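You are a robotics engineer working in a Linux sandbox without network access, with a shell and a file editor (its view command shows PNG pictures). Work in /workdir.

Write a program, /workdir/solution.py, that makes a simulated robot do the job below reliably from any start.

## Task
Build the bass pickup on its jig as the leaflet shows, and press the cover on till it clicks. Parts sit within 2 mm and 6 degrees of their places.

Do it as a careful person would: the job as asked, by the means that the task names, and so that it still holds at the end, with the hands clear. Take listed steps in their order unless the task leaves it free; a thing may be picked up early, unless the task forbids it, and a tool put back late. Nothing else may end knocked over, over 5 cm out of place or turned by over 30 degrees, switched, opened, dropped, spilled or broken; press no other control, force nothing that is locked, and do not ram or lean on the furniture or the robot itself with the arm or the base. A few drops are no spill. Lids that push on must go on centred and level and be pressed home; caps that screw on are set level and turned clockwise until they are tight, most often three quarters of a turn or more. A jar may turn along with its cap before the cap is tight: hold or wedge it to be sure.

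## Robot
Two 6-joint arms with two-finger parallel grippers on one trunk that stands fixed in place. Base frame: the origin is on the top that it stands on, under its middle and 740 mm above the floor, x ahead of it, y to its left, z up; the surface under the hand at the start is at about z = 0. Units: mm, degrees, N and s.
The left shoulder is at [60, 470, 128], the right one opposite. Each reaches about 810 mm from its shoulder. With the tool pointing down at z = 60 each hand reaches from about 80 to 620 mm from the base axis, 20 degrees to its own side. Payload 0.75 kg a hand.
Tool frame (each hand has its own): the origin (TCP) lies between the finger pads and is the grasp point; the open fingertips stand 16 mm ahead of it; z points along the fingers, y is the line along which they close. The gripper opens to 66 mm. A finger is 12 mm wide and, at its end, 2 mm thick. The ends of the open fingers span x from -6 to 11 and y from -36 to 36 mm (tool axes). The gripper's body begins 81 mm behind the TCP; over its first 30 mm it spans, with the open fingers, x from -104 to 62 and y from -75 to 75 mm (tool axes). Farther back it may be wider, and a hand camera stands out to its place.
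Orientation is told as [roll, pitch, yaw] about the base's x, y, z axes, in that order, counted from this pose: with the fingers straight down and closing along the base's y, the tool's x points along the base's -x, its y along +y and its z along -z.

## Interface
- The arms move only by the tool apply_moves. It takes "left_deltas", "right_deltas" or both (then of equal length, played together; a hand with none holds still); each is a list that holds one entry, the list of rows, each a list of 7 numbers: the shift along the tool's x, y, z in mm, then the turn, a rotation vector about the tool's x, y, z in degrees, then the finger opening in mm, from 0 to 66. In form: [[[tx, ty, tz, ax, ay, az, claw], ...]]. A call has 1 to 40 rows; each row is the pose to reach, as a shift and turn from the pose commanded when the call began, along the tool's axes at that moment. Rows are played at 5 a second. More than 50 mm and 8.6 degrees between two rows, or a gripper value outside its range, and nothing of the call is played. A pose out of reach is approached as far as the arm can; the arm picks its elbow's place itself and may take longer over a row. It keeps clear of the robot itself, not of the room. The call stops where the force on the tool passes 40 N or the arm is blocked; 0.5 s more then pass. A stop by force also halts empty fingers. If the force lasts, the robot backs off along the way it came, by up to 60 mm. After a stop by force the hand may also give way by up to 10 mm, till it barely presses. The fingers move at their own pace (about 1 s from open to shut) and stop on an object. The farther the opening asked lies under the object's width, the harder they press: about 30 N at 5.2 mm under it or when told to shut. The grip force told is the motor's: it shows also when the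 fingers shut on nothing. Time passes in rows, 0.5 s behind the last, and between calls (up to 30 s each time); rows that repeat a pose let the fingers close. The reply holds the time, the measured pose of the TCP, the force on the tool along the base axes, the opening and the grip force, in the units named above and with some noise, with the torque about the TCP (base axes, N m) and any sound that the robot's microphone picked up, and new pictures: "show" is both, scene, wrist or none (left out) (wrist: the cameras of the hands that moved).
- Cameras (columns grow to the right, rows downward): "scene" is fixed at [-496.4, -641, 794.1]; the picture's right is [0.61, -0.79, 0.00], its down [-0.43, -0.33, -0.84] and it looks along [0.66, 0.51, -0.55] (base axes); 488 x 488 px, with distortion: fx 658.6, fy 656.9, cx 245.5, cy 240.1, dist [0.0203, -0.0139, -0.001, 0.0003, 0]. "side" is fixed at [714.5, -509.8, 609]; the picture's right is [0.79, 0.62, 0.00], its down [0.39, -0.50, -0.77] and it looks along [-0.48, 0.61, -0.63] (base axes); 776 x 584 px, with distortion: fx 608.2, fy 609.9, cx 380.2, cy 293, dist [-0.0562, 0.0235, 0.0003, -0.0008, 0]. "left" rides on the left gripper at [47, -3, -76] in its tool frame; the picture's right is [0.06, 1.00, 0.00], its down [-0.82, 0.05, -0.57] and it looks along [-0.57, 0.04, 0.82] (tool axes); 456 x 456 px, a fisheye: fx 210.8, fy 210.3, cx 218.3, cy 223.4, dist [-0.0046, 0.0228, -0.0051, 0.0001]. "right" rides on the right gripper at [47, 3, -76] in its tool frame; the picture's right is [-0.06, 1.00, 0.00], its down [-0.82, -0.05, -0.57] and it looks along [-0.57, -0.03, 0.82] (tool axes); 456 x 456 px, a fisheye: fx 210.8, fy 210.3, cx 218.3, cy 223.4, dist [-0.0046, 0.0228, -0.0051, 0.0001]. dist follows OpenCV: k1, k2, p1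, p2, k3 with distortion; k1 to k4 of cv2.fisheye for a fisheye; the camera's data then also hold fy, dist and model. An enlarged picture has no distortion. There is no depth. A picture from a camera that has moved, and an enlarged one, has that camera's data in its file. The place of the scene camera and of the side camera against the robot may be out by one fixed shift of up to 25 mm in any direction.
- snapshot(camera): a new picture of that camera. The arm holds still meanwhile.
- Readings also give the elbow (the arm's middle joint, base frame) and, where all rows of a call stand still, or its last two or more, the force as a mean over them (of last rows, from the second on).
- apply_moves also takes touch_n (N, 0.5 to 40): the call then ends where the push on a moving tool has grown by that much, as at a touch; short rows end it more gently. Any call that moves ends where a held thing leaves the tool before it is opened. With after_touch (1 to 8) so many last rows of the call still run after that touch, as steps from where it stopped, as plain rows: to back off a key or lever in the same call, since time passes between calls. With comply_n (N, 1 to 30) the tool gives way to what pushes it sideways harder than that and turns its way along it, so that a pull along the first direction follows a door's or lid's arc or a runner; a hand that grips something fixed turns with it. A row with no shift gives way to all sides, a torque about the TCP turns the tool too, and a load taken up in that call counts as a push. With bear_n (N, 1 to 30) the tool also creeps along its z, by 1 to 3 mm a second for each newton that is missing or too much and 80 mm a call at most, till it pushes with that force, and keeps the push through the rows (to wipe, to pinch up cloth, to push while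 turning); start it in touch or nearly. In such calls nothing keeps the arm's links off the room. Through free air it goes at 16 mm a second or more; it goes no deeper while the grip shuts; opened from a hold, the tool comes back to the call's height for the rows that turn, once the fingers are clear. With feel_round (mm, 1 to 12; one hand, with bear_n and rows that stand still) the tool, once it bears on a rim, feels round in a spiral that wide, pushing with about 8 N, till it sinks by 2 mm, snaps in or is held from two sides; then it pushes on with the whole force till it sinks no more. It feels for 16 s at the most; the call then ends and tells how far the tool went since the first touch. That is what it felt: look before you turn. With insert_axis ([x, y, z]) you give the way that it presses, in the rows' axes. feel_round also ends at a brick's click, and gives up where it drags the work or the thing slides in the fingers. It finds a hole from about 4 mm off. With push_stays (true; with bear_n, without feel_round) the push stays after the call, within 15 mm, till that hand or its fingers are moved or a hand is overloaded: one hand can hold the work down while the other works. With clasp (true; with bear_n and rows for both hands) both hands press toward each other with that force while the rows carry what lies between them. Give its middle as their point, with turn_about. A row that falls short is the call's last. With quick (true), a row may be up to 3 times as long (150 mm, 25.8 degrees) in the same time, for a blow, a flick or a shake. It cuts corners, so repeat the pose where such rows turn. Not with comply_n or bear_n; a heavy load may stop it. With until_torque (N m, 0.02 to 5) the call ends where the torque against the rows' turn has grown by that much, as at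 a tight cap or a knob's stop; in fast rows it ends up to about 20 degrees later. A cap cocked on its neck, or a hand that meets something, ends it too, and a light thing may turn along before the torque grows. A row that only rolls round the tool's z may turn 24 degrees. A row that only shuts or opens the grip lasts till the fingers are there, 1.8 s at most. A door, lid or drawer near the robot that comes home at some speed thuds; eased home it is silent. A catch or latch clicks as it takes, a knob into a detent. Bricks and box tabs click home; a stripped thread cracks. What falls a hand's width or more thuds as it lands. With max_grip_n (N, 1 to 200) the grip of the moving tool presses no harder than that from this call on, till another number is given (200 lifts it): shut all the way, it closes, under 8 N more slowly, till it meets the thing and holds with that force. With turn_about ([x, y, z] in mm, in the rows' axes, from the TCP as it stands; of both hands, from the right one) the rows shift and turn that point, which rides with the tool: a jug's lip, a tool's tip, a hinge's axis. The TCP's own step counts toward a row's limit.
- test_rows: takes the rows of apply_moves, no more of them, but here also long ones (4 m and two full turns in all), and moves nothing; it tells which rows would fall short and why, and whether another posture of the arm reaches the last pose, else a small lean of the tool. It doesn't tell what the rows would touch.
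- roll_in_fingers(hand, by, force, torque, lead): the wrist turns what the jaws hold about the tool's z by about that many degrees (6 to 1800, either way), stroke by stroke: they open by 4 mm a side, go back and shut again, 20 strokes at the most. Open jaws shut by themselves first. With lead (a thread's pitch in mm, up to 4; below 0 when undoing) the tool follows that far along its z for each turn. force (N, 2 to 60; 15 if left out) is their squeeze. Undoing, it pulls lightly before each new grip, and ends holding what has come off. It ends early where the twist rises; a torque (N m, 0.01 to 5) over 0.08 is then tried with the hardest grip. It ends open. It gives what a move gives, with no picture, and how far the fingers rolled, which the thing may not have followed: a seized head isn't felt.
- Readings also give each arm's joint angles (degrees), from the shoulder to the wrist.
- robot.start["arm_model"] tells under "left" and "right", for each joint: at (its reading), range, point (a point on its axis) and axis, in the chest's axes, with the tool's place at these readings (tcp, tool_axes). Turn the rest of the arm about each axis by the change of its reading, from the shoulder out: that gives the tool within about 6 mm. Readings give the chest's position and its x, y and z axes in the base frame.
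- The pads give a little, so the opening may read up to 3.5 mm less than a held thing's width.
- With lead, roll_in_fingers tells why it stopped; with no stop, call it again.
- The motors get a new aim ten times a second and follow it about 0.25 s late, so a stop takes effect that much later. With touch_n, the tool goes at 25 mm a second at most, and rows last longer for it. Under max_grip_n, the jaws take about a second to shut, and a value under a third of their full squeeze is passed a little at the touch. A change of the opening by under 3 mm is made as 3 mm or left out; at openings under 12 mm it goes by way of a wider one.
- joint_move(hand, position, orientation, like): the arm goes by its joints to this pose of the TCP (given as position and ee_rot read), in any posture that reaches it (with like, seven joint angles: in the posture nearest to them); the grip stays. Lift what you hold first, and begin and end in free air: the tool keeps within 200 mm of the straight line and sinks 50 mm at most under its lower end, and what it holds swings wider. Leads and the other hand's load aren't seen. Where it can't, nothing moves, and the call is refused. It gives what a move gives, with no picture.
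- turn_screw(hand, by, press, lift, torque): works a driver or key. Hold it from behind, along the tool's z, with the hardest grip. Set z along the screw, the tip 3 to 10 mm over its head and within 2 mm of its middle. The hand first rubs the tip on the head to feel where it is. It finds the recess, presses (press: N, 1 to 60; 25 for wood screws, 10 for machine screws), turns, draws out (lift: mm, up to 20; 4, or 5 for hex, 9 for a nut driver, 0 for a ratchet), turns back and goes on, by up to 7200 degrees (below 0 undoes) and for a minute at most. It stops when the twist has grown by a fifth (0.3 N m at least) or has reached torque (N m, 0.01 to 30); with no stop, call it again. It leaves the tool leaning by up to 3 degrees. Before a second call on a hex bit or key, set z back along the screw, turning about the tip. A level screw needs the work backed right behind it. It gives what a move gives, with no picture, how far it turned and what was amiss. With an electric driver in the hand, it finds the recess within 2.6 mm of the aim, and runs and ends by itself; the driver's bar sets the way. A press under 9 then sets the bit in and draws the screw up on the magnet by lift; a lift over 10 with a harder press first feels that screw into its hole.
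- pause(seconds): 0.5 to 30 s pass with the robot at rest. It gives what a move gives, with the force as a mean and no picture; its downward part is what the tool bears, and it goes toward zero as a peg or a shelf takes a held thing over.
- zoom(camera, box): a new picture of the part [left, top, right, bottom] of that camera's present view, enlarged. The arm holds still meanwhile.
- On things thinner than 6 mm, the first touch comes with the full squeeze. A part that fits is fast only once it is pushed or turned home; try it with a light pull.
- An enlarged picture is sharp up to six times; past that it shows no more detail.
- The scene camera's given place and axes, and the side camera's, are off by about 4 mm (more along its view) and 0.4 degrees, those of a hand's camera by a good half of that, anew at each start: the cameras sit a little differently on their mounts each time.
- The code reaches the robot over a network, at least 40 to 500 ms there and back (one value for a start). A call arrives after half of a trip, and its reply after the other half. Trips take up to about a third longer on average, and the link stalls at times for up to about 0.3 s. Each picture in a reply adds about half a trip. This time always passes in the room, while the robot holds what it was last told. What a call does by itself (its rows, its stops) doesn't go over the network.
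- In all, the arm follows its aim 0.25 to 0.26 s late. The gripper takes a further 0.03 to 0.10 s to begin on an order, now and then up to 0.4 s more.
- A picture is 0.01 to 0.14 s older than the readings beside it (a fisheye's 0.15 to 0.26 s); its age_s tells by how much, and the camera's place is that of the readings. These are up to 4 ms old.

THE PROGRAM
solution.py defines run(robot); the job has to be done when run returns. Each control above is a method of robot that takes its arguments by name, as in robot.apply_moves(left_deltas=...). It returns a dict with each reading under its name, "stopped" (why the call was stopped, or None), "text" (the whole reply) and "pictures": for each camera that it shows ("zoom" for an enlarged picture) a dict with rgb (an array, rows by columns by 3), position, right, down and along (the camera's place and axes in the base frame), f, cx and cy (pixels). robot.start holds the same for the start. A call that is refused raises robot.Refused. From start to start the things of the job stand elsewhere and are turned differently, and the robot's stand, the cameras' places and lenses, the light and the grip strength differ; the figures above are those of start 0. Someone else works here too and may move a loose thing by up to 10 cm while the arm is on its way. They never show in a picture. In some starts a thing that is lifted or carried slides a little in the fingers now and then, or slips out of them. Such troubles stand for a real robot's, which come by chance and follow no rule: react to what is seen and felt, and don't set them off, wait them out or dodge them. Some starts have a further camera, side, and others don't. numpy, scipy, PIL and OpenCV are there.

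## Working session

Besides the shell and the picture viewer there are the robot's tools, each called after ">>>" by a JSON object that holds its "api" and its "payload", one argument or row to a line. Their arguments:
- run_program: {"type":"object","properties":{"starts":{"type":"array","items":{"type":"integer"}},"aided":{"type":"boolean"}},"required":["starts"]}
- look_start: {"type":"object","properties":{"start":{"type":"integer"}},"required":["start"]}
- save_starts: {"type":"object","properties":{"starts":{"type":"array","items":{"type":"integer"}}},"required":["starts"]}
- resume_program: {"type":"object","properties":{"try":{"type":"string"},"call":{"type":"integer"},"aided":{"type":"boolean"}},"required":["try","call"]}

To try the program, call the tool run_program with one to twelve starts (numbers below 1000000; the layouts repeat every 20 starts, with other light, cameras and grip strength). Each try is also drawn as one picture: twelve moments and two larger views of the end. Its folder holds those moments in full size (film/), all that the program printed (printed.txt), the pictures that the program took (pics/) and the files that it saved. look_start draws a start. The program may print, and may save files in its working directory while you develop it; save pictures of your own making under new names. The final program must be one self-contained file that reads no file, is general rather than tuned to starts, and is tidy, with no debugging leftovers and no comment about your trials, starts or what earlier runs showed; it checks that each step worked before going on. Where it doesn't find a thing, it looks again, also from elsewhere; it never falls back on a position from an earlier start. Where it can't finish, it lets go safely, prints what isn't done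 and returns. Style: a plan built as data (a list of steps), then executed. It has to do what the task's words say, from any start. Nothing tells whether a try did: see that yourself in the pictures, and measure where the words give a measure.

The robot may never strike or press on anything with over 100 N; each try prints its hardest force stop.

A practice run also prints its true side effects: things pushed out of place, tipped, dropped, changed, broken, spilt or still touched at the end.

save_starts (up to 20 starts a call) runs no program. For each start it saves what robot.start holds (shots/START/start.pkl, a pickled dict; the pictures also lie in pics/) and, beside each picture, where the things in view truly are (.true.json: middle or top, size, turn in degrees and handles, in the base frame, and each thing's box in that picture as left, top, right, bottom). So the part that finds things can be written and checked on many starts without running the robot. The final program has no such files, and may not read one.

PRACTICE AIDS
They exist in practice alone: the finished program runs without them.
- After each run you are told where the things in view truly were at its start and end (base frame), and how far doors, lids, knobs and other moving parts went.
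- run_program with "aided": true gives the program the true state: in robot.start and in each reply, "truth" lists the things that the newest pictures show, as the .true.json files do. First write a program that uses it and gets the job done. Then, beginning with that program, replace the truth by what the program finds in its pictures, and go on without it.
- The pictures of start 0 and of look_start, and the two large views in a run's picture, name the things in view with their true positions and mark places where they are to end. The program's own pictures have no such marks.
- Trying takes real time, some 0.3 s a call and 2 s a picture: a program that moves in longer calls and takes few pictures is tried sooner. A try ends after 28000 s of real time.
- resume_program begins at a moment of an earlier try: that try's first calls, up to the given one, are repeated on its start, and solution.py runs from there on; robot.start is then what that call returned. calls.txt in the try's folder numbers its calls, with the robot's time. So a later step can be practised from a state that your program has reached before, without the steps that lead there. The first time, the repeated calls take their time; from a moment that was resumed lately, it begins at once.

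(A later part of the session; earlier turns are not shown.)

```bash
cd /workdir && cat src/a_geometry.py src/b_shapes.py
```

```text
"""Builds the bass pickup on its jig and presses the cover on.

Every part is found with the hand cameras by fitting a model of its edges.  The arms
are calibrated on the jig first.  A part is steered onto its seat by pictures that
show both the part and the seat, and it is looked at again once the hand has let go.
Lengths are in mm; poses are 4 x 4 matrices in the base frame.
"""
import itertools
from dataclasses import dataclass, replace

import cv2
import numpy as np
from numpy.linalg import inv
from scipy import fft
from scipy.optimize import least_squares
from scipy.spatial.transform import Rotation

DEG = np.pi / 180
UP = np.array([0., 0., 1.])
QUADRANTS = ((1, 1), (-1, 1), (-1, -1), (1, -1))


class Setback(Exception):
    """Something did not go as meant; the step may be tried again."""


# ---------------------------------------------------------------- poses

def pose(rotation=np.eye(3), position=(0, 0, 0)):
    matrix = np.eye(4)
    matrix[:3, :3], matrix[:3, 3] = rotation, position
    return matrix


def rot(vector):
    return cv2.Rodrigues(np.asarray(vector, float))[0]


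def shift(x=0., y=0., z=0.):
    return pose(position=(x, y, z))


def turn(x=0., y=0., z=0.):
    """The turn by a rotation vector in degrees."""
    return pose(rot(np.array([x, y, z]) * DEG))


def twist(motion):
    """The pose given by a shift and a rotation vector in degrees."""
    return pose(rot(np.asarray(motion[3:]) * DEG), motion[:3])


def delta(a, b):
    """The shift and the rotation vector that lead from a to b, in the axes of a."""
    step = inv(a) @ b
    return np.r_[step[:3, 3], Rotation.from_matrix(step[:3, :3]).as_rotvec(degrees=True)]


def apply(matrix, points):
    return np.asarray(points, float) @ matrix[:3, :3].T + matrix[:3, 3]


def unit(vectors):
    return vectors / np.maximum(np.linalg.norm(vectors, axis=-1, keepdims=True), 1e-12)


def heading(matrix):
    return np.arctan2(matrix[1, 0], matrix[0, 0]) / DEG


def tilt(matrix):
    return np.arccos(np.clip(matrix[2, 2], -1, 1)) / DEG


def level(matrix, height=0.):
    """The pose with the same place and heading that lies flat at this height."""
    return shift(*matrix[:2, 3], height) @ turn(z=heading(matrix))
# ---------------------------------------------------------------- models of the things

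def outline(a, b, radius, steps):
    """A rectangle with half sides a and b and rounded corners."""
    corners = []
    for k, (sx, sy) in enumerate(QUADRANTS):
        angle = (90 * k + np.linspace(0, 90, steps + 1)) * DEG
        corners.append(np.c_[sx * (a - radius) + radius * np.cos(angle),
                             sy * (b - radius) + radius * np.sin(angle)])
    return np.vstack(corners)


def circle(radius):
    angle = np.arange(24) * 15 * DEG
    return radius * np.c_[np.cos(angle), np.sin(angle)]


class Shape:
    """Convex solids, with points sampled along the edges that may show in a picture."""

    def __init__(self):
        self.lines, self.solids, self.tops = [], [], []

    def add_edges(self, starts, ends, face_a, face_b, crease, weight):
        count = len(starts)
        self.lines.append(np.c_[
            starts, ends, np.broadcast_to(face_a, (count, 3)), np.broadcast_to(face_b, (count, 3)),
            np.broadcast_to(crease, count), np.broadcast_to(weight, count)])

    def loft(self, rings, weight=1., sharp=.6, foot=1.):
        """A solid through rings of points; foot scales the weight of the first ring."""
        rings = np.array(rings, float)
        following = np.roll(rings, -1, 1)
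        sides = unit(np.cross(following[:-1] - rings[:-1], rings[1:] - rings[:-1]))
        cap = np.ones((1, rings.shape[1], 1))
        faces = np.concatenate([-cap * UP, sides, cap * UP])
        for i, ring in enumerate(rings):
            self.add_edges(ring, following[i], faces[i], faces[i + 1],
                           (faces[i] * faces[i + 1]).sum(1) < sharp, weight * (1 if i else foot))
        for i, side in enumerate(sides):
            before = np.roll(side, 1, 0)
            self.add_edges(rings[i], rings[i + 1], side, before, (side * before).sum(1) < sharp, weight)
        normals = np.vstack([sides.reshape(-1, 3), UP, -UP])
        anchors = np.vstack([rings[:-1].reshape(-1, 3), rings[-1, 0], rings[0, 0]])
        self.solids.append(np.c_[normals, (normals * anchors).sum(1)][np.abs(normals).sum(1) > .5])
        self.tops.append(rings[-1])
        return self

    def prism(self, levels, at=(0, 0), **style):
        return self.loft([np.c_[ring + at, np.full(len(ring), z)] for z, ring in levels], **style)

    def slab(self, a, b, radius, low, high, at=(0, 0), **style):
        ring = outline(a, b, radius, 6)
        return self.prism([(low, ring), (high, ring)], at, **style)

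    def block(self, a, b, low, high, chamfer, at=(0, 0), **style):
        outer, inner = outline(a, b, chamfer, 1), outline(a - chamfer, b - chamfer, .01, 1)
        return self.prism([(low, inner), (low + chamfer, outer), (high - chamfer, outer),
                           (high, inner)], at, **style)

    def rod(self, radius, low, high, chamfer, at=(0, 0), **style):
        outer, inner = circle(radius), circle(radius - chamfer)
        return self.prism([(low, inner), (low + chamfer, outer), (high - chamfer, outer),
                           (high, inner)], at, **style)

    def hole(self, radius, z, at, weight=1., facing=1):
        ring = np.c_[circle(radius) + at, np.full(24, z)]
        self.add_edges(ring, np.roll(ring, -1, 0), UP * facing, UP * facing, True, weight)
        return self

    def sampled(self, spacing=2.):
        lines = np.vstack(self.lines)
        length = np.linalg.norm(lines[:, 3:6] - lines[:, :3], axis=1)
        count = np.ceil(length / spacing).astype(int) * (length > .05) * (lines[:, 13] > 0)
        i = np.repeat(np.arange(len(lines)), count)
        share = (np.arange(len(i)) - np.repeat(np.cumsum(count) - count, count) + .5) / count[i]
        run = lines[i, 3:6] - lines[i, :3]
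        self.points, self.directions = lines[i, :3] + share[:, None] * run, unit(run)
        self.face_a, self.face_b, self.crease = lines[i, 6:9], lines[i, 9:12], lines[i, 12] > 0
        self.weights = lines[i, 13] * length[i] / count[i]
        return self

    @classmethod
    def union(cls, placed):
        """One sampled shape out of several, each at its pose."""
        whole = cls()
        whole.points = np.vstack([apply(at, shape.points) for shape, at in placed])
        for name in ('directions', 'face_a', 'face_b'):
            setattr(whole, name, np.vstack([getattr(shape, name) @ at[:3, :3].T for shape, at in placed]))
        for name in ('crease', 'weights'):
            setattr(whole, name, np.hstack([getattr(shape, name) for shape, _ in placed]))
        for shape, at in placed:
            for planes in shape.solids:
                normals = planes[:, :3] @ at[:3, :3].T
                whole.solids.append(np.c_[normals, planes[:, 3] + normals @ at[:3, 3]])
        return whole

    def distance(self, points):
        """How far, at the least, the points lie outside the solids."""
        return np.min([(points @ planes[:, :3].T - planes[:, 3]).max(1) for planes in self.solids], axis=0)

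    def hides(self, eye, points, margin=-.1):
        """Which points the solids, grown by the margin, hide from the eye."""
        hidden = np.zeros(len(points), bool)
        for planes in self.solids:
            near = points @ planes[:, :3].T - planes[:, 3] - margin
            far = planes[:, :3] @ eye - planes[:, 3] - margin
            with np.errstate(all='ignore'):
                crossing = near / (near - far)
            enter = np.where(near > 0, np.where(far > 0, 2, crossing), 0).max(1)
            leave = np.where((near <= 0) & (far > 0), crossing, 1).min(1)
            hidden |= enter < leave
        return hidden

    def seen_from(self, eye):
        """The samples on silhouettes and creases that the shape does not hide itself."""
        front_a = ((eye - self.points) * self.face_a).sum(1) > 0
        front_b = ((eye - self.points) * self.face_b).sum(1) > 0
        i = np.flatnonzero((front_a != front_b) | (front_a & self.crease))
        return i[~self.hides(eye, self.points[i])]


POLE_SLOTS = (-28.5, -9.5, 9.5, 28.5)
COIL_ROWS = (11.5, -11.5)


def jig_shape():
    shape = Shape().block(85, 55, 0, 16, 2.25, foot=0).block(59.8, 18.9, 14, 26, 1.15, foot=0)
    for sx in (1, -1):
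        shape.rod(1.5, 25, 33.6, .35, (sx * 52, 0), weight=2)
    for sx, sy in QUADRANTS:
        shape.rod(2.72, 15, 17, .2, (sx * 74.1, sy * 44.1))
    return shape.sampled()


def plate_shape():
    shape = Shape().slab(47, 25.5, 4.2, 0, 2, foot=0)
    for sx in (1, -1):
        shape.slab(8.3, 7, 4.2, 0, 2, (sx * 48.7, 0), foot=0).hole(1.9, 2, (sx * 52, 0), weight=2)
        shape.block(4, 21.9, 1, 8.25, .55, (sx * 39.5, 0), foot=0)
    for sx, sy in QUADRANTS:
        shape.rod(1.45, 7, 20, .35, (sx * 39.5, sy * 11.5), weight=2)
        shape.block(3, 1, 1, 4.65, .3, (sx * 19, sy * 7.4), foot=0)
    return shape.sampled()


def coil_shape():
    shape = Shape().slab(43.5, 11, 8.15, 0, 1.5).slab(43.5, 11, 8.15, 11.5, 13)
    shape.slab(42.5, 10, 8.15, .5, 12.5)
    for z, facing in ((13, 1), (0, -1)):
        for x in POLE_SLOTS:
            shape.hole(4.9, z, (x, 0), facing=facing)
        for x in (39.5, -39.5):
            shape.hole(1.7, z, (x, 0), facing=facing)
    return shape.sampled()


def cover_shape():
    shape = Shape().slab(47, 25.5, 4.2, 0, 22)
    for at in itertools.product(POLE_SLOTS, COIL_ROWS):
        shape.hole(5.15, 22, at)
    return shape.sampled()


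def finger_shape(opening):
    """The fingers in the tool frame; only the edges near the tips are sampled."""
    shape = Shape()
    sections = ((-80, -35, 22, 8, 30), (-40, -21.8, 20.5, 5.64, 23.2),
                (-25, -16.3, 17.3, 4.1, 17.35), (16, -1.23, 8.62, -.11, 1.41))
    for side, k in itertools.product((1, -1), range(3)):
        rings = []
        for z, x0, x1, inner, outer in sections[k:k + 2]:
            y0, y1 = sorted((side * (opening / 2 + inner), side * (opening / 2 + outer)))
            rings.append([(x1, y1, z), (x0, y1, z), (x0, y0, z), (x1, y0, z)])
        shape.loft(rings, weight=k == 2, sharp=-2, foot=0)
    return shape.sampled(1.)


@dataclass(frozen=True, eq=False)
class Kind:
    """A sort of thing.  Its frame lies in the middle of its underside, x along its length."""
    name: str
    size: tuple
    shape: Shape
    grips: tuple = ()          # where the fingertips may take it (x, z), the best place first
    relief: float = 1.         # how far a picture from above tells its height and slant
    reversible: bool = False   # whether it is the same upside down
    entry: float = 0.          # how far above its seat it meets what guides it
    guided: float = 0.         # how far above its seat it is surely in its guides
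    release: float = 0.        # how far above its seat it is let go

    def spread(self, *values):
        """The room for a fit, in axes with z upward, narrowed where the pictures tell little."""
        return np.multiply(values, (1, 1, self.relief, self.relief, self.relief, 1))


JIG = Kind('jig', (170, 110, 34), jig_shape())
BLOCK = Kind('pole block', (220, 150, 14), Shape().block(110, 75, 0, 14, .5, foot=0).sampled(4))
BOARD = Kind('shell board', (220, 140, 8), Shape().block(110, 70, 0, 8, .5, foot=0).sampled(4))
PLATE = Kind('baseplate', (114, 51, 20), plate_shape(), grips=((0, -3.5), (0, .3)),
             entry=7.6, guided=5.8, release=1.)
BAR = Kind('ferrite bar', (68, 12, 6), Shape().block(34, 6, 0, 6, .45).sampled(), grips=((0, 1.5),),
           relief=.06, reversible=True, entry=2.65, guided=2.6, release=0.)
COIL = Kind('coil', (87, 22, 13), coil_shape(), grips=tuple((x, 7.5) for x in (0, 14, -14, 27, -27)),
            reversible=True, entry=11.75, guided=10., release=7.5)
POLE = Kind('pole', (9.5, 9.5, 23), Shape().rod(4.75, 0, 23, .77, sharp=.8).sampled(1), grips=((0, 15),),
            reversible=True, entry=19.25, guided=17.4, release=12.)
COVER = Kind('cover', (94, 51, 22), cover_shape(), grips=((0, 8), (20, 8), (-20, 8)),
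             entry=19.25, guided=17.4, release=5.)
```

```bash
cd /workdir && cat src/c_vision.py src/d_arm.py
```

```text
# ---------------------------------------------------------------- pictures and edge fitting

class View:
    """A picture with its lens and the pose of its camera."""

    def __init__(self, picture):
        self.rgb = picture['rgb']
        self.size = np.array(self.rgb.shape[1::-1])
        self.focal = np.array([picture['f'], picture.get('fy', picture['f'])])
        self.centre = np.array([picture['cx'], picture['cy']])
        self.fisheye = picture['dist'] if picture.get('model') == 'fisheye' else None
        axes = np.array([picture['right'], picture['down'], picture['along']]).T
        self.pose = pose(Rotation.from_matrix(axes).as_matrix(), picture['position'])
        self.image = cv2.GaussianBlur(np.sqrt(self.rgb.astype(np.float32) + 8) * 16, (0, 0), .7)
        self.blockers = []  # (shape, pose in the camera's frame) of the hand and what it holds

    def project(self, points):
        """The pixels of points given in the camera's frame."""
        if self.fisheye is None:
            return points[..., :2] / np.maximum(points[..., 2:], 1e-3) * self.focal + self.centre
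        radius = np.hypot(points[..., 0], points[..., 1]) + 1e-12
        angle = np.arctan2(radius, points[..., 2])
        bent = angle * np.polyval([*self.fisheye[::-1], 1], angle ** 2)
        return points[..., :2] * (bent / radius)[..., None] * self.focal + self.centre

    def shows(self, points, others=()):
        """Which points (camera's frame) lie in the picture, hidden by nothing that is known."""
        pixels = self.project(points)
        clear = (pixels > 3).all(1) & (pixels < self.size - 4).all(1)
        clear &= points[:, 2] > .45 * np.linalg.norm(points, axis=1)
        placed = [(shape, inv(self.pose) @ at, .25) for shape, at in others]
        for shape, at, margin in placed + [(shape, at, 1.) for shape, at in self.blockers]:
            back = inv(at)
            clear[clear] = ~shape.hides(back[:3, 3], apply(back, points[clear]), margin)
        return clear

    def edges(self, shape, at, others=()):
        """The visible samples of a shape: index, pixel, normal in the picture, pixels per mm."""
        local = inv(self.pose) @ at
        i = shape.seen_from(inv(local)[:3, 3])
        i = i[self.shows(apply(local, shape.points[i]), others)]
        points = apply(local, shape.points[i])
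        pixels = self.project(points)
        along = unit(self.project(points + shape.directions[i] @ local[:3, :3].T * .1) - pixels)
        distance = points[:, 2] if self.fisheye is None else np.linalg.norm(points, axis=1)
        return i, pixels, np.c_[-along[:, 1], along[:, 0]], self.focal[0] / distance

    def slopes(self, points, frame):
        """How the pixels of points (base frame) move with a shift along each axis of a frame."""
        back = inv(self.pose)
        local = apply(back, points)
        pixels = self.project(local)
        return pixels, np.stack([(self.project(local + axis * .01) - pixels) * 100
                                 for axis in (back @ frame)[:3, :3].T], 1)


def sample(image, pixels):
    pixels = pixels.astype(np.float32)
    return cv2.remap(image, pixels[..., 0], pixels[..., 1], cv2.INTER_LINEAR,
                     borderMode=cv2.BORDER_REPLICATE)


def edge_field(image, blur, floor=4.):
    """Edge strength, saturating, as a vector of twice the edge's angle."""
    gx, gy = cv2.Sobel(image, -1, 1, 0) / 8, cv2.Sobel(image, -1, 0, 1) / 8
    xx, yy, xy = (gx * gx).sum(2), (gy * gy).sum(2), (gx * gy).sum(2)
    field = np.dstack([xx - yy, 2 * xy]) / (xx + yy + floor ** 2)[..., None]
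    return cv2.GaussianBlur(field, (0, 0), blur)


def doubled(normals):
    return np.c_[normals[:, 0] ** 2 - normals[:, 1] ** 2, 2 * normals[:, 0] * normals[:, 1]]


def match(view, shape, at, reach, others):
    """For each visible sample the picture's edge within reach mm, and how clear it is."""
    i, pixels, normals, scale = view.edges(shape, at, others)
    if not len(i):
        return None
    scale = np.median(scale)
    span = int(np.clip(round(reach * scale), 2, 40))
    steps = np.arange(-span - 2, span + 3)
    across = pixels[:, None] + steps[None, :, None] * normals[:, None]
    along = np.c_[normals[:, 1], -normals[:, 0]][:, None]
    strip = sum(sample(view.image, across + k * along) for k in (-1.2, 0, 1.2))
    slope = np.linalg.norm(strip[:, 2:] - strip[:, :-2], axis=2) / 6
    before, here, after = slope[:, :-2], slope[:, 1:-1], slope[:, 2:]
    peak = (here >= before) & (here >= after)
    merit = peak * (np.minimum(here, 12) + .1 * here) * np.exp(-.5 * (steps[2:-2] / (.6 * span)) ** 2)
    best = np.arange(len(i)), merit.argmax(1)
    bend = np.minimum(before[best] - 2 * here[best] + after[best], -1e-6)
    offset = steps[2:-2][best[1]] + np.clip(.5 * (before[best] - after[best]) / bend, -.5, .5)
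    clarity = peak[best] * here[best] ** 2 / (here[best] ** 2 + 9)
    return i, pixels + offset[:, None] * normals, normals, clarity, span, scale


def fit(views, shape, start, spread, reaches=(3, 1.5, .8, .5), others=(), frame=None):
    """Moves a shape onto the edges in the pictures.

    spread is how far the start may be off, along and about the axes of the frame (the
    shape's own by default).  Gives the pose and the share of its edges that were found.
    """
    frame = start if frame is None else frame
    mounted = inv(frame) @ start
    stiffness = 1 / np.maximum(spread, 1e-3) ** 2
    moved, quality = frame, 0.
    for reach in reaches:
        matches = [(view, match(view, shape, moved @ mounted, reach, others)) for view in views]
        matches = [(view, found) for view, found in matches if found]
        for _ in range(3):
            normal, pull = np.diag(stiffness), -stiffness * delta(frame, moved)
            total, agreeing = 10., 0.
            for view, (i, targets, normals, clarity, span, scale) in matches:
                points = apply(mounted, shape.points[i])
                pixels, slopes = view.slopes(apply(moved, points), moved)
                errors = ((targets - pixels) * normals).sum(1)
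                linear = (slopes * normals[:, None]).sum(2)
                jacobian = np.c_[linear, np.cross(points, linear) * DEG]
                weights = shape.weights[i] * clarity
                agreeing += weights @ (np.abs(errors) < max(.8, .25 * scale))
                total += shape.weights[i].sum()
                weights = weights / (1 + (errors / max(.5, span / 4)) ** 2)
                normal = normal + jacobian.T @ (jacobian * weights[:, None])
                pull = pull + jacobian.T @ (errors * weights)
            moved = moved @ twist(np.linalg.solve(normal, pull))
            quality = agreeing / total
    return moved @ mounted, quality


def hunt(view, shape, start, radius, turns=(0,), others=(), frame=None, axes=(0, 1, 5), count=3):
    """The poses near the start, on a grid of two shifts and a turn, that suit the picture best."""
    frame = start if frame is None else frame
    spacing = max(radius / 10, .5)
    line = np.arange(-radius, radius + 1e-6, spacing)
    grid = np.array(list(itertools.product(line, line)))
    field, found = None, []
    for angle in turns:
        turned = frame @ twist(np.eye(6)[axes[2]] * angle) @ inv(frame) @ start
        i, _, normals, scale = view.edges(shape, turned, others)
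        if len(i) < 8:
            continue
        if field is None:
            field = edge_field(view.image, max(.7 * spacing * np.median(scale), 1))
        pixels, slopes = view.slopes(apply(turned, shape.points[i]), frame)
        moved = pixels + np.einsum('ga,nap->gnp', grid, slopes[:, axes[:2]])
        merit = (sample(field, moved) * doubled(normals)).sum(2) @ shape.weights[i]
        merit = (merit / shape.weights[i].sum()).reshape(len(line), -1)
        for k in np.flatnonzero(merit >= cv2.dilate(merit, np.ones((3, 3)))):
            found.append((merit.flat[k], shift(*frame[:3, axes[:2]] @ grid[k]) @ turned))
    return [at for _, at in sorted(found, key=lambda item: -item[0])[:count]]


def best_fit(views, shape, starts, spread, **options):
    fits = [fit(views, shape, start, spread, **options) for start in starts]
    return max(fits, key=lambda item: item[1], default=(None, 0.))


def top_view(view, image, height, region, scale, others=()):
    """The image as seen from straight above on a level plane, and where that is valid."""
    (x0, y0), (x1, y1) = region
    ys, xs = np.mgrid[y0:y1:1 / scale, x0:x1:1 / scale].astype(np.float32)
    back = inv(view.pose).astype(np.float32)
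    points = np.dstack([xs, ys]) @ back[:3, :2].T + back[:3, 2] * height + back[:3, 3]
    coarse = points[3::6, 3::6]
    valid = view.shows(coarse.reshape(-1, 3), others).reshape(coarse.shape[:2]).astype(np.uint8)
    valid = cv2.erode(cv2.resize(valid, xs.shape[::-1], interpolation=cv2.INTER_NEAREST), np.ones((7, 7)))
    return sample(image, view.project(points)), valid > 0
# ---------------------------------------------------------------- the arms

JOINTS = [0, 1, 3, 4, 5, 6]                               # the readings that belong to real joints
SLACK = np.array([.21, 0, .42, .08, .08, .18]) * DEG      # how far friction holds each joint back
DRAG = np.array([0, .76, 0, 0, 0, 0]) * DEG / 500         # and how much farther for each mm of leverage
DROOP = np.array([0, -1.55, -.5, 0, 0, 0]) * DEG / 500     # aim less reading for each mm of leverage
DOWN = pose(np.diag([-1., 1., -1.]))                      # the tool with its fingers straight down
TIP = np.array([3.7, 0, 16])                              # the middle between the fingertips
OPEN = 66.


def tool_pose(tip, yaw, lean=0.):
    """The tool with its fingertips at a point, leaning about the line along which they close."""
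    return shift(*tip) @ turn(z=yaw) @ turn(y=lean) @ DOWN @ shift(*-TIP)


class Chain:
    """The kinematics of one arm, from the model that the robot gives."""

    def __init__(self, start, hand):
        model = start['arm_model'][hand]
        chest = pose(np.array(start['chest axes']).T, start['chest position'])
        self.home = np.array(model['at'])[JOINTS] * DEG
        self.limits = np.array(model['range'])[JOINTS] * DEG
        self.points = apply(chest, np.array(model['point'])[JOINTS])
        self.axes = unit(np.array(model['axis'])[JOINTS] @ chest[:3, :3].T)
        tool_axes = Rotation.from_matrix(np.array(model['tool_axes']).T).as_matrix()
        self.tool = chest @ pose(tool_axes, model['tcp'])
        self.shoulder, elbow, wrist = self.points[[1, 2, 4]]
        self.wrist = apply(inv(self.tool), wrist)
        self.span = np.linalg.norm(elbow - self.shoulder) + np.linalg.norm(wrist - elbow)

    def links(self, angles):
        """The tool's pose, and a point on the axis and the axis of each joint."""
        rotation, offset, points, axes = np.eye(3), np.zeros(3), [], []
        for point, axis, angle in zip(self.points, self.axes, angles - self.home):
            points.append(rotation @ point + offset)
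            axes.append(rotation @ axis)
            rotation = rotation @ rot(axis * angle)
            offset = points[-1] - rotation @ point
        return pose(rotation, offset) @ self.tool, np.array(points), np.array(axes)

    def forward(self, angles):
        return self.links(angles)[0]

    def inverse(self, target, angles):
        """The joint angles near the given ones that reach a pose, or None."""
        for _ in range(30):
            tool, points, axes = self.links(angles)
            miss = delta(tool, target).reshape(2, 3) @ tool[:3, :3].T * [[1], [DEG]]
            jacobian = np.vstack([np.cross(axes, tool[:3, 3] - points).T, axes.T])
            step = np.linalg.lstsq(jacobian, miss.ravel(), rcond=None)[0]
            angles = angles + step / max(1, np.abs(step).max() / .4)
            if np.abs(step).max() < 1e-5:
                return angles
        return None

    def posture(self, target):
        """The joint angles that reach a pose with the elbow up and the forearm unturned, or None."""
        wrist = apply(target, self.wrist)
        if np.linalg.norm(wrist - self.shoulder) > self.span - 3:
            return None
        seed = np.array([0, 15, 70, 0, 85, 0]) * DEG
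        bearing = [np.arctan2(*(point - self.shoulder)[1::-1]) for point in (wrist, self.points[4])]
        seed[0] = self.home[0] + (bearing[0] - bearing[1]) * self.axes[0, 2]
        across = self.forward(seed)[:3, :3].T @ target[:3, 1]
        seed[5] = np.arctan2(-across[0], across[1]) * np.sign(self.axes[5] @ self.tool[:3, 2])
        angles = self.inverse(target, seed)
        if angles is not None:
            angles[5] = (angles[5] + np.pi) % (2 * np.pi) - np.pi
        return angles


class Arm:
    """One arm with its gripper and camera.  Poses are true ones, as far as calibration goes."""

    def __init__(self, robot, hand):
        self.robot, self.hand = robot, hand
        self.side = 1 if hand == 'left' else -1
        self.chain = Chain(robot.start, hand)
        self.offsets = np.zeros(6)                       # true joint angles less the read ones
        self.bias = np.array([0, .4, -.35, 0, 0, 0]) * DEG  # aim less reading, apart from friction and weight
        self.opening = OPEN
        self.load = None                                 # the Thing in the fingers
        self.held = None                                 # and its pose in the tool's frame
        self.adrift = False                              # whether a stop has left the aim unknown
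        self.read(robot.start)
        self.aim = self.angles
        self.lens = View(robot.start['pictures'][hand])
        self.told_mount = self.mount = inv(self.chain.forward(self.angles)) @ self.lens.pose

    @property
    def tool(self):
        return self.chain.forward(self.angles + self.offsets)

    @property
    def tip(self):
        return apply(self.tool, TIP)

    def read(self, reply):
        axes = Rotation.from_euler('xyz', reply[self.hand + '_ee_rot'], degrees=True).as_matrix()
        self.told = pose(axes, reply[self.hand + '_position']) @ DOWN
        rough = np.array(reply[self.hand + '_joint angles'])[JOINTS] * DEG
        exact = self.chain.inverse(self.told, rough)
        self.angles = rough if exact is None else exact
        self.width = reply[self.hand + '_gripper_width']
        self.force = np.array(reply[self.hand + '_force'])
        self.reply = reply

    def solve(self, target):
        """The motor angles for a true pose."""
        angles = self.chain.posture(target)
        if angles is None:
            raise Setback(f'the {self.hand} arm cannot reach far enough')
        return angles - self.offsets

    def aim_for(self, angles, sense=0.):
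        """The aim at which the arm rests at these angles, if its joints arrive turning in this sense."""
        tool, points, axes = self.chain.links(angles)
        leverage = np.cross(axes, points - apply(tool, (0, 0, -110)))[:, 2]
        return angles + self.bias + DROOP * leverage + (SLACK + DRAG * leverage) * np.clip(sense, -1, 1)

    def way(self, begin, end, pace):
        """Joint angles from one set to another, at most pace mm and a few degrees of the tool apart."""
        path = [self.chain.forward(angles) for angles in np.linspace(begin, end, 7)]
        steps = np.array([delta(a, b) for a, b in zip(path, path[1:])])
        longest = np.linalg.norm(steps.reshape(6, 2, 3), axis=2).max(0) * 6
        return list(np.linspace(begin, end, int(max(longest[0] / pace, longest[1] / 6.5)) + 2)[1:])

    def play(self, aims, **options):
        """Sends joint aims as rows."""
        aims = self.way(self.aim, aims[0], 40.)[:-1] + list(aims)
        for first in range(0, len(aims), 40):
            batch = aims[first:first + 40]
            origin = self.chain.forward(self.aim)
            rows = [[*map(float, delta(origin, self.chain.forward(aim))), float(self.opening)]
                    for aim in batch]
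            self.read(self.robot.apply_moves(**{self.hand + '_deltas': [rows]}, **options))
            self.aim = batch[-1]
            if self.reply['stopped']:
                self.aim, self.adrift = self.angles, True
                raise Setback(f'the {self.hand} arm was stopped: {self.reply["stopped"]}')

    def jump(self, target):
        """Goes to a pose through free air by an absolute order, so that the aim is known again."""
        aim = self.aim_for(self.solve(target))
        goal = self.chain.forward(aim)
        orientation = Rotation.from_matrix((goal @ DOWN)[:3, :3]).as_euler('xyz', degrees=True)
        self.read(self.robot.joint_move(
            hand=self.hand, position=goal[:3, 3].tolist(), orientation=orientation.tolist(),
            like=np.insert(aim / DEG, 2, 0).tolist()))
        self.aim, self.adrift = aim, False

    def move(self, *targets, pace=30., free=True, **options):
        """Goes through poses at about pace mm a row, with an allowance for each joint's friction."""
        stations = [self.angles] + [self.solve(target) for target in targets]
        aims = []
        for begin, end in zip(stations, stations[1:]):
            path = self.way(begin, end, pace)
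            if end is stations[-1]:
                path[-1:] = [end - (end - begin) * share / len(path) for share in (.5, .2, .05, 0)]
            aims += [self.aim_for(angles, (end - begin) / (.12 * DEG)) for angles in path]
        self.play(aims, **options)
        dbg2('move', self.hand, free, begin, end, self.angles, self.aim, self.bias)  #DBG
        if free:
            sure = np.maximum(np.clip(np.abs(end - begin) / (.6 * DEG), .2, 1), [0, 0, 0, .5, .5, .5])
            self.bias = self.bias + .35 * sure * (end - self.angles)

    def settle(self, target, across=1., upward=1., tries=5, pace=10.):
        """Goes to a pose and corrects until the readings put the fingertips there."""
        for _ in range(tries):
            self.move(target, pace=pace)
            miss = self.tip - apply(target, TIP)
            if np.hypot(*miss[:2]) < across and abs(miss[2]) < upward:
                return True
        return False

    def circle(self, centre, radius):
        """Rubs once round a pose, in the level plane, and back to it."""
        angle = np.arange(14) * 30 * DEG
        path = [self.solve(shift(radius * np.cos(a), radius * np.sin(a)) @ centre) for a in angle]
        path = np.array([self.angles, *path, *[self.solve(centre)] * 2])
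        self.play([self.aim_for(after, (after - before) / (.02 * DEG)) for before, after in zip(path, path[1:])])

    def push(self, target):
        """Moves the aim on to a pose beyond what the tool touches, without letting up."""
        self.play(np.linspace(self.aim, self.aim_for(self.solve(target)), 5)[1:])

    def grip(self, opening, rows=4):
        self.opening = opening
        self.play([self.aim] * rows)

    def view(self, picture):
        """A View whose camera is where calibration puts it."""
        view = View(picture)
        angles = self.chain.inverse(view.pose @ inv(self.told_mount), self.angles)
        if angles is not None:
            self.angles = angles
        view.arm, view.angles, view.tool = self.hand, self.angles, self.tool
        view.pose = view.tool @ self.mount
        view.blockers = [(finger_shape(self.width), inv(self.mount))]
        return view

    def glance(self):
        return self.view(self.robot.snapshot(camera=self.hand)['pictures'][self.hand])

    def look(self, points, margin=8.):
        """An enlarged picture that takes in these points."""
        local = apply(inv(self.tool @ self.mount), np.atleast_2d(points))
        flat = np.clip(local[:, :2] / np.maximum(local[:, 2:], 1), -1.3, 1.3)
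        middle = (flat.min(0) + flat.max(0)) / 2
        return self.enlarge(middle, np.ptp(flat, axis=0).max() / 2 + margin / local[:, 2].mean())

    def enlarge(self, middle, half):
        """An enlarged picture of a square on the plane one unit ahead of the camera."""
        corners = self.lens.project(np.c_[middle + half * np.array(QUADRANTS), np.ones(4)])
        box = np.sort(corners, axis=0)[1:3].ravel().clip(0, self.lens.size[0] - 1)
        return self.view(self.robot.zoom(camera=self.hand, box=box.tolist())['pictures']['zoom'])

    def find_mount(self, poses):
        """Learns how the camera really sits from where it sees the open fingers."""
        views, told = [], [self.told_mount]
        for target in poses:
            self.move(target, show='wrist')
            views.append(View(self.reply['pictures'][self.hand]))
            told.append(inv(self.told) @ views[-1].pose)
        self.told_mount = told[0] @ twist(np.mean([delta(told[0], mount) for mount in told], axis=0))
        for view in views:
            view.pose = self.told_mount
        fingers, along = finger_shape(self.width), self.told_mount[:3, 2]
        starts = [at for view, depth in itertools.product(views, (-5, 0, 5))
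                  for at in hunt(view, fingers, shift(*along * depth), 6, count=1)]
        at, quality = best_fit(views, fingers, starts, (5, 5, 5, .1, .1, .1), reaches=(2, 1.5, 1, .5))
        dbg('mount', self.hand, quality, at[:3, 3])  #DBG
        self.mount = inv(at) @ self.told_mount
        return quality > .5
```

```bash
cd /workdir && cat src/e_finding.py src/f_bench.py src/g_calibration.py
```

```text
# ---------------------------------------------------------------- finding things from afar

LEAFLET_WIDTH, LEAFLET_DEPTH, LEAFLET_HEIGHT = 420., 193., 265.


def leaflet_distance(at, points):
    """How far points lie outside the leaflet's stand; its frame is at its front foot, x backwards."""
    x, y, z = apply(inv(at), points).T
    slope = np.hypot(LEAFLET_DEPTH, LEAFLET_HEIGHT)
    return np.max([(z * LEAFLET_DEPTH - x * LEAFLET_HEIGHT) / slope, np.abs(y) - LEAFLET_WIDTH / 2,
                   z - LEAFLET_HEIGHT], axis=0)


def spot_jig(view, shape):
    """The jig's pose in a wide picture from an arm that may not be calibrated yet, or None."""
    corner = view.pose[:2, 3] - 350
    image, valid = top_view(view, view.rgb, 16, (corner, corner + 700), .5)
    red, green, blue = np.log(image.astype(np.float32) + 10).transpose(2, 0, 1)
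    mask = ((blue - red > .45) & (blue - green > .2) & valid).astype(np.uint8)
    outlines, _ = cv2.findContours(mask, cv2.RETR_EXTERNAL, cv2.CHAIN_APPROX_SIMPLE)
    starts = []
    for blob in sorted(outlines, key=cv2.contourArea)[-4:]:
        middle, sides, angle = cv2.minAreaRect(blob)
        if 35 < max(sides) < 130 and min(sides) > 25:
            for extra in (0, 90, 180, 270)[:2 if shape is JIG.shape else 4]:
                guess = shift(*corner + 2 * np.array(middle)) @ turn(z=angle + extra)
                starts += hunt(view, shape, guess, 30, turns=(-5, 0, 5), count=2)
    at, quality = best_fit([view], shape, starts, (30, 30, 30, 5, 5, 10),
                           reaches=(12, 9, 6, 4, 3, 2, 1.5))
    return at if quality > .55 else None


def stamp(points, values, scale):
    """A square kernel with these values at these points around its middle."""
    half = int(np.linalg.norm(points, axis=1).max() * scale) + 2
    kernel = np.zeros((2 * half + 1,) * 2, np.complex64)
    low, share = np.divmod(points * scale + half, 1)
    for step in itertools.product((0, 1), repeat=2):
        columns, rows = (low.astype(int) + step).T
        np.add.at(kernel, (rows, columns), values * np.where(step, share, 1 - share).prod(1))
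    return kernel


def find_leaflet(views):
    """The pose of the leaflet's stand, by the line at which white paper begins on the mat."""
    region, paper, seen = ((250, -400), (750, 450)), 0, 0
    for view in views:
        image, valid = top_view(view, view.rgb, 0, region, .25)
        if valid.sum() > 500:
            red, green, blue = np.log(image + 10.).transpose(2, 0, 1)
            mat = valid & (green - red > np.percentile((green - red)[valid], 75) - .05)
            paper = paper + (valid & (green - red < np.median((green - red)[mat]) - .15)
                             & (blue > np.median(blue[mat])))
            seen = seen + valid
    share = np.float32(paper / np.maximum(seen, 1))
    points = np.mgrid[-18:20:4, -258:260:4].reshape(2, -1).T
    values = np.where((points[:, 0] > 0) & (np.abs(points[:, 1]) < LEAFLET_WIDTH / 2), 1., -1.)
    found = []
    for yaw in np.arange(-30, 31, 1.5):
        kernel = stamp(points @ turn(z=yaw)[:2, :2].T, values / (values > 0).sum(), .25).real
        _, merit, _, place = cv2.minMaxLoc(cv2.filter2D(share, -1, kernel, borderType=cv2.BORDER_CONSTANT))
        found.append((merit, shift(*np.array(place) * 4 + region[0]) @ turn(z=yaw)))
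    merit, at = max(found, key=lambda item: item[0])
    dbg('leaflet', merit, at[:2, 3], heading(at))  #DBG
    return at if merit > .3 else None
# ---------------------------------------------------------------- the bench: what lies where

@dataclass(eq=False)
class Thing:
    """A thing on the bench.  Once built in, its place is kept relative to its host."""
    kind: Kind
    place: np.ndarray
    host: 'Thing' = None
    seat: np.ndarray = None   # where on the host it belongs

    @property
    def pose(self):
        return self.place if self.host is None else self.host.pose @ self.place

    @pose.setter
    def pose(self, value):
        self.place = value if self.host is None else inv(self.host.pose) @ value

    @property
    def middle(self):
        return apply(self.pose, (0, 0, self.kind.size[2] / 2))

    def corners(self):
        a, b, height = self.kind.size
        return apply(self.pose, list(itertools.product((-a / 2, a / 2), (-b / 2, b / 2), (0, height))))

    def distance(self, points):
        """How far the points lie outside the thing."""
        local, half = apply(inv(self.pose), points), np.array(self.kind.size) / 2
        rough = (np.abs(local - half * UP) - half).max(1)
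        return rough if rough.min() > 30 else self.kind.shape.distance(local)


def raised(at, height):
    return shift(z=height) @ at


def finger_points(opening):
    """Points on the outline of the fingers' ends, in the tool frame."""
    points = []
    for back in (0, 3, 6, 10, 15, 21, 28, 36):
        xs = np.linspace(-1.2 - .37 * back, 8.6 + .21 * back, 4)
        for x, y, side in itertools.product(xs, (.1 * back, 1.4 + .39 * back), (1, -1)):
            points.append((x, side * (opening / 2 + y), 16 - back))
    return np.array(points)


def body_points():
    """Points on the roots of the fingers, the rail, the cameras and the wrist, in the tool frame."""
    boxes = (((-35, 22), (-55, 55), (-80, -42)), ((-45, 25), (-77, 77), (-108, -82)),
             ((35, 60), (-14, 14), (-97, -76)), ((-104, -65), (-26, 26), (-140, -93)),
             ((-122, -104), (-26, 26), (-140, -112)), ((-45, 45), (-45, 45), (-240, -110)))
    return np.array([point for box in boxes
                     for point in itertools.product(*[np.linspace(*side, np.ptp(side) // 30 + 2) for side in box])])


BODY = body_points()


class Bench:
    """The two arms and what is known of the things before them."""

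    def __init__(self, robot):
        self.robot = robot
        self.arms = [Arm(robot, hand) for hand in ('left', 'right')]
        self.things = []
        self.jig = None
        self.leaflet = None
        self.glances = []    # wide pictures of the jig's surroundings
        self.surveys = 0
        self.stale = True    # whether a part may lie where it is not known to
        self.dropped = False
        self.vacant = []     # parts that were thought to be there and were not
        self.awkward = []    # poses of the tool in which taking a part has failed

    def count(self, kind):
        return sum(thing.kind is kind for thing in self.things)

    def loose(self, kind):
        return [thing for thing in self.things if thing.kind is kind and thing.host is None]

    def built(self, kind):
        return [thing for thing in self.things if thing.kind is kind and (thing.host or thing is self.jig)]

    def work(self):
        """The jig and what is built on it as one shape, in the jig's frame."""
        back = inv(self.jig.pose)
        return Shape.union([(thing.kind.shape, back @ thing.pose) for thing in self.things
                            if thing.host or thing is self.jig])

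    def forget(self, thing):
        self.things.remove(thing)
        self.stale = True

    def others(self, thing, within=120.):
        """The shapes near a thing that may hide parts of it."""
        held = [arm.load for arm in self.arms]
        return [(other.kind.shape, other.pose) for other in self.things
                if other is not thing and other not in held and other.kind not in (BLOCK, BOARD)
                and np.linalg.norm(other.middle - thing.middle) < within]

    def room(self, points, skip=(), table=0.):
        """The least distance of the points from the table, the leaflet and the known things."""
        gaps = [points[:, 2].min() - table]
        if self.leaflet is not None:
            gaps.append(leaflet_distance(self.leaflet, points).min() - 6)
        low = points[points[:, 2] < 100]
        if len(low):
            gaps += [thing.distance(low).min() for thing in self.things if thing not in skip]
        return min(gaps)

    def body_room(self, tool):
        """The least distance of the hand's body from the trunk and from all else."""
        points = apply(tool, BODY)
        return min(np.hypot(*points[:, :2].T).min() - 40, self.room(points))

    def strain(self, arm, tool):
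        """What speaks against a pose of the tool: 0 if nothing does, 100 or more if it is not to be had."""
        angles = arm.chain.posture(tool)
        if angles is None:
            return 1000.
        stretch = np.linalg.norm(apply(tool, arm.chain.wrist) - arm.chain.shoulder) / arm.chain.span
        to_limit = np.minimum(angles - arm.chain.limits[:, 0], arm.chain.limits[:, 1] - angles).min() / DEG
        return (np.interp(stretch, (.88, .95, .975, .99), (0, 4, 20, 100))
                + np.interp(to_limit, (3, 8, 20), (100, 10, 0))
                + np.interp(angles[4] / DEG, (10, 20, 35), (100, 10, 0))
                + np.interp(abs(angles[3]) / DEG, (30, 60, 100), (0, 3, 30))
                + np.interp(self.body_room(tool), (3, 10, 25), (100, 10, 0)))

    def swept_room(self, arm, poses):
        """The least room that the hand and its load have on the way through these poses."""
        ends = finger_points(OPEN if arm.load is None else arm.width)
        if arm.load is not None:
            ends = np.vstack([ends, apply(arm.held, arm.load.kind.shape.points[::10])])
        stations, least = [arm.solve(at) for at in poses], 99.
        for begin, end in zip(stations, stations[1:]):
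            for angles in arm.way(begin, end, 20.):
                tool = arm.chain.forward(angles + arm.offsets)
                points = apply(tool, ends)
                least = min(least, self.body_room(tool), self.room(points, [arm.load], 30))
        return least

    def travel(self, arm, target):
        """Goes to a pose on a way that keeps clear of everything on the bench."""
        for other in self.arms:
            if other is not arm and np.linalg.norm(delta(other.tool, self.rest_pose(other))[:3]) > 60:
                self.park(other)
        self.cross(arm, target)

    def cross(self, arm, target):
        here = arm.tool
        if np.linalg.norm(delta(here, target).reshape(2, 3) / [[40], [10]]) < 1:
            return arm.move(target, pace=15)
        ways = []
        for back, height in itertools.product((0, 60, 120, 180), (70, 95, 130)):
            over = [self.lifted(arm, at, height) for at in (here, target)]
            if back:
                over[1:1] = [self.lifted(arm, shift(x=-back * (at[0, 3] > 110 + back)) @ at, height) for at in over]
            if all(arm.chain.posture(at) is not None for at in over):
                ways.append((self.swept_room(arm, over), over))
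                if ways[-1][0] > 17:
                    break
        room, over = max(ways, key=lambda way: way[0], default=(0, None))
        dbg('cross', arm.hand, room, back, height) if room < 17 or back else 0  #DBG
        if room < 5:
            raise Setback(f'the {arm.hand} arm has no free way')
        return arm.move(*over, target)

    @staticmethod
    def lifted(arm, tool, height=95.):
        """A pose with its fingertips at least this high, drawn in if the arm is too short for it."""
        tool = raised(tool, max(height - apply(tool, TIP)[2], 0))
        reach = apply(tool, arm.chain.wrist) - arm.chain.shoulder
        excess = max(np.linalg.norm(reach) - .975 * arm.chain.span, 0)
        return shift(*-unit(reach[:2]) * excess * 1.1) @ tool

    @staticmethod
    def rest_pose(arm):
        return tool_pose((270, 430 * arm.side, 170), -20 * arm.side)

    def park(self, arm):
        self.cross(arm, self.rest_pose(arm))

    def easiest(self, arm, tools):
        """The pose among these that suits the arm best, and its strain."""
        strains = [self.strain(arm, tool) for tool in tools]
        return tools[int(np.argmin(strains))], min(strains)
# ---------------------------------------------------------------- calibration

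LOOKOUTS = ((300, 60), (250, 160), (330, -30), (220, 0))
# Views of the jig: the hand's turn from the arm's own bearing, its lean and the camera's distance.
CALIBRATION_VIEWS = ((0, -25, 190), (-65, -10, 165), (65, -10, 165), (0, -10, 240),
                     (130, 15, 165), (-130, 15, 165), (180, 25, 200))


def bearing(arm, point):
    return np.arctan2(*(point[:2] - arm.chain.shoulder[:2])[::-1]) / DEG


def viewpoint(bench, arm, point, yaw, lean, distance):
    """A pose from which the camera sees a point above the fingertips, drawn in if need be."""
    tool = tool_pose((0, 0, 0), yaw, lean)
    camera = tool @ arm.mount
    sight = unit(camera[:3, 2] - .5 * camera[:3, 1])
    return bench.lifted(arm, shift(*point - sight * distance - camera[:3, 3]) @ tool)


def search_jig(bench, arm):
    """Looks for the jig from one place after another."""
    known, shape = ([], JIG.shape) if bench.jig is None else ([bench.jig.pose[:2, 3]], bench.work())
    for place in known + list(LOOKOUTS):
        point = np.r_[place, 0]
        bench.travel(arm, viewpoint(bench, arm, point, bearing(arm, point), -15, 290))
        bench.glances.append(arm.glance())
        if bench.jig is None:
            bench.leaflet = find_leaflet(bench.glances)
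        at = spot_jig(bench.glances[-1], shape)
        if at is not None:
            return at
    raise Setback('the jig is nowhere to be seen')


def sight_jig(bench, arm):
    """Pairs of the arm's angles and the jig's pose in the camera's frame, from several sides."""
    at, sightings = search_jig(bench, arm), []
    for yaw, lean, distance in CALIBRATION_VIEWS:
        middle = np.r_[at[:2, 3], 16]
        tool = viewpoint(bench, arm, middle, bearing(arm, middle) + yaw, lean, distance)
        if bench.strain(arm, tool) > 50:
            continue
        bench.travel(arm, tool)
        bench.glances.append(arm.glance())
        seen = spot_jig(bench.glances[-1], JIG.shape)
        if seen is not None:
            view = arm.look(Thing(JIG, seen).corners(), 0)
            at, quality = fit([view], JIG.shape, seen, (10, 10, 10, 3, 3, 3))
            if quality > .6:
                sightings.append((arm, view.angles, inv(view.pose) @ at))
    return sightings


def calibrate(bench):
    """Finds the joints' offsets that make all views of the jig agree on one jig lying flat."""
    sightings = []
    for arm in bench.arms:
        sightings += sight_jig(bench, arm)
        bench.park(arm)
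    if min(sum(arm is seer for seer, _, _ in sightings) for arm in bench.arms) < 3:
        raise Setback('the jig was seen from too few sides')

    def seen_jigs(offsets):
        own = dict(zip(bench.arms, offsets))
        return [arm.chain.forward(angles + own[arm][:6] * DEG) @ turn(*own[arm][6:]) @ arm.mount @ seen
                for arm, angles, seen in sightings]

    def misses(x):
        jig = first @ twist([*x[18:20], 0, 0, 0, x[20]])
        return np.array([delta(jig, facing(seen, jig)) for seen in seen_jigs(x[:18].reshape(2, 9))])

    def residuals(x):
        return np.r_[(misses(x) / [.4, .4, .4, .2, .2, .2]).ravel(),
                     (x[:18].reshape(2, 9) / np.repeat([2, .2], [6, 3])).ravel()]

    first = level(seen_jigs(np.zeros((2, 9)))[0])
    x = least_squares(residuals, np.zeros(21)).x
    x = least_squares(residuals, x, loss='soft_l1').x
    dbg('cal', x[:9], x[9:18], 'rms', np.sqrt((misses(x) ** 2).mean(0)), len(sightings))  #DBG
    if np.abs(misses(x)[:, :3]).max() > 3:
        raise Setback('the views of the jig disagree')
    for arm, offsets in zip(bench.arms, x[:18].reshape(2, 9)):
        arm.offsets, arm.mount = offsets[:6] * DEG, turn(*offsets[6:]) @ arm.mount
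        for view in bench.glances:
            if view.arm == arm.hand:
                view.pose = arm.chain.forward(view.angles + arm.offsets) @ arm.mount
    bench.jig = Thing(JIG, first @ twist([*x[18:20], 0, 0, 0, x[20]]))
    bench.things, bench.leaflet = [bench.jig], find_leaflet(bench.glances)


def facing(at, like):
    """The pose of a thing whose ends are alike, turned to face the same way as another."""
    return at if at[:3, 0] @ like[:3, 0] >= 0 else at @ turn(z=180)


def get_ready(bench):
    """Takes both hands aside and lets each camera find its own fingers."""
    for arm in bench.arms:
        arm.jump(bench.rest_pose(arm))
    for arm in bench.arms:
        poses = [bench.rest_pose(arm) @ turn(z=yaw) for yaw in (35, -35, 0)]
        if not (arm.find_mount(poses) or arm.find_mount([raised(at, -80) for at in poses])):
            raise Setback(f'the {arm.hand} camera does not see its fingers')
```

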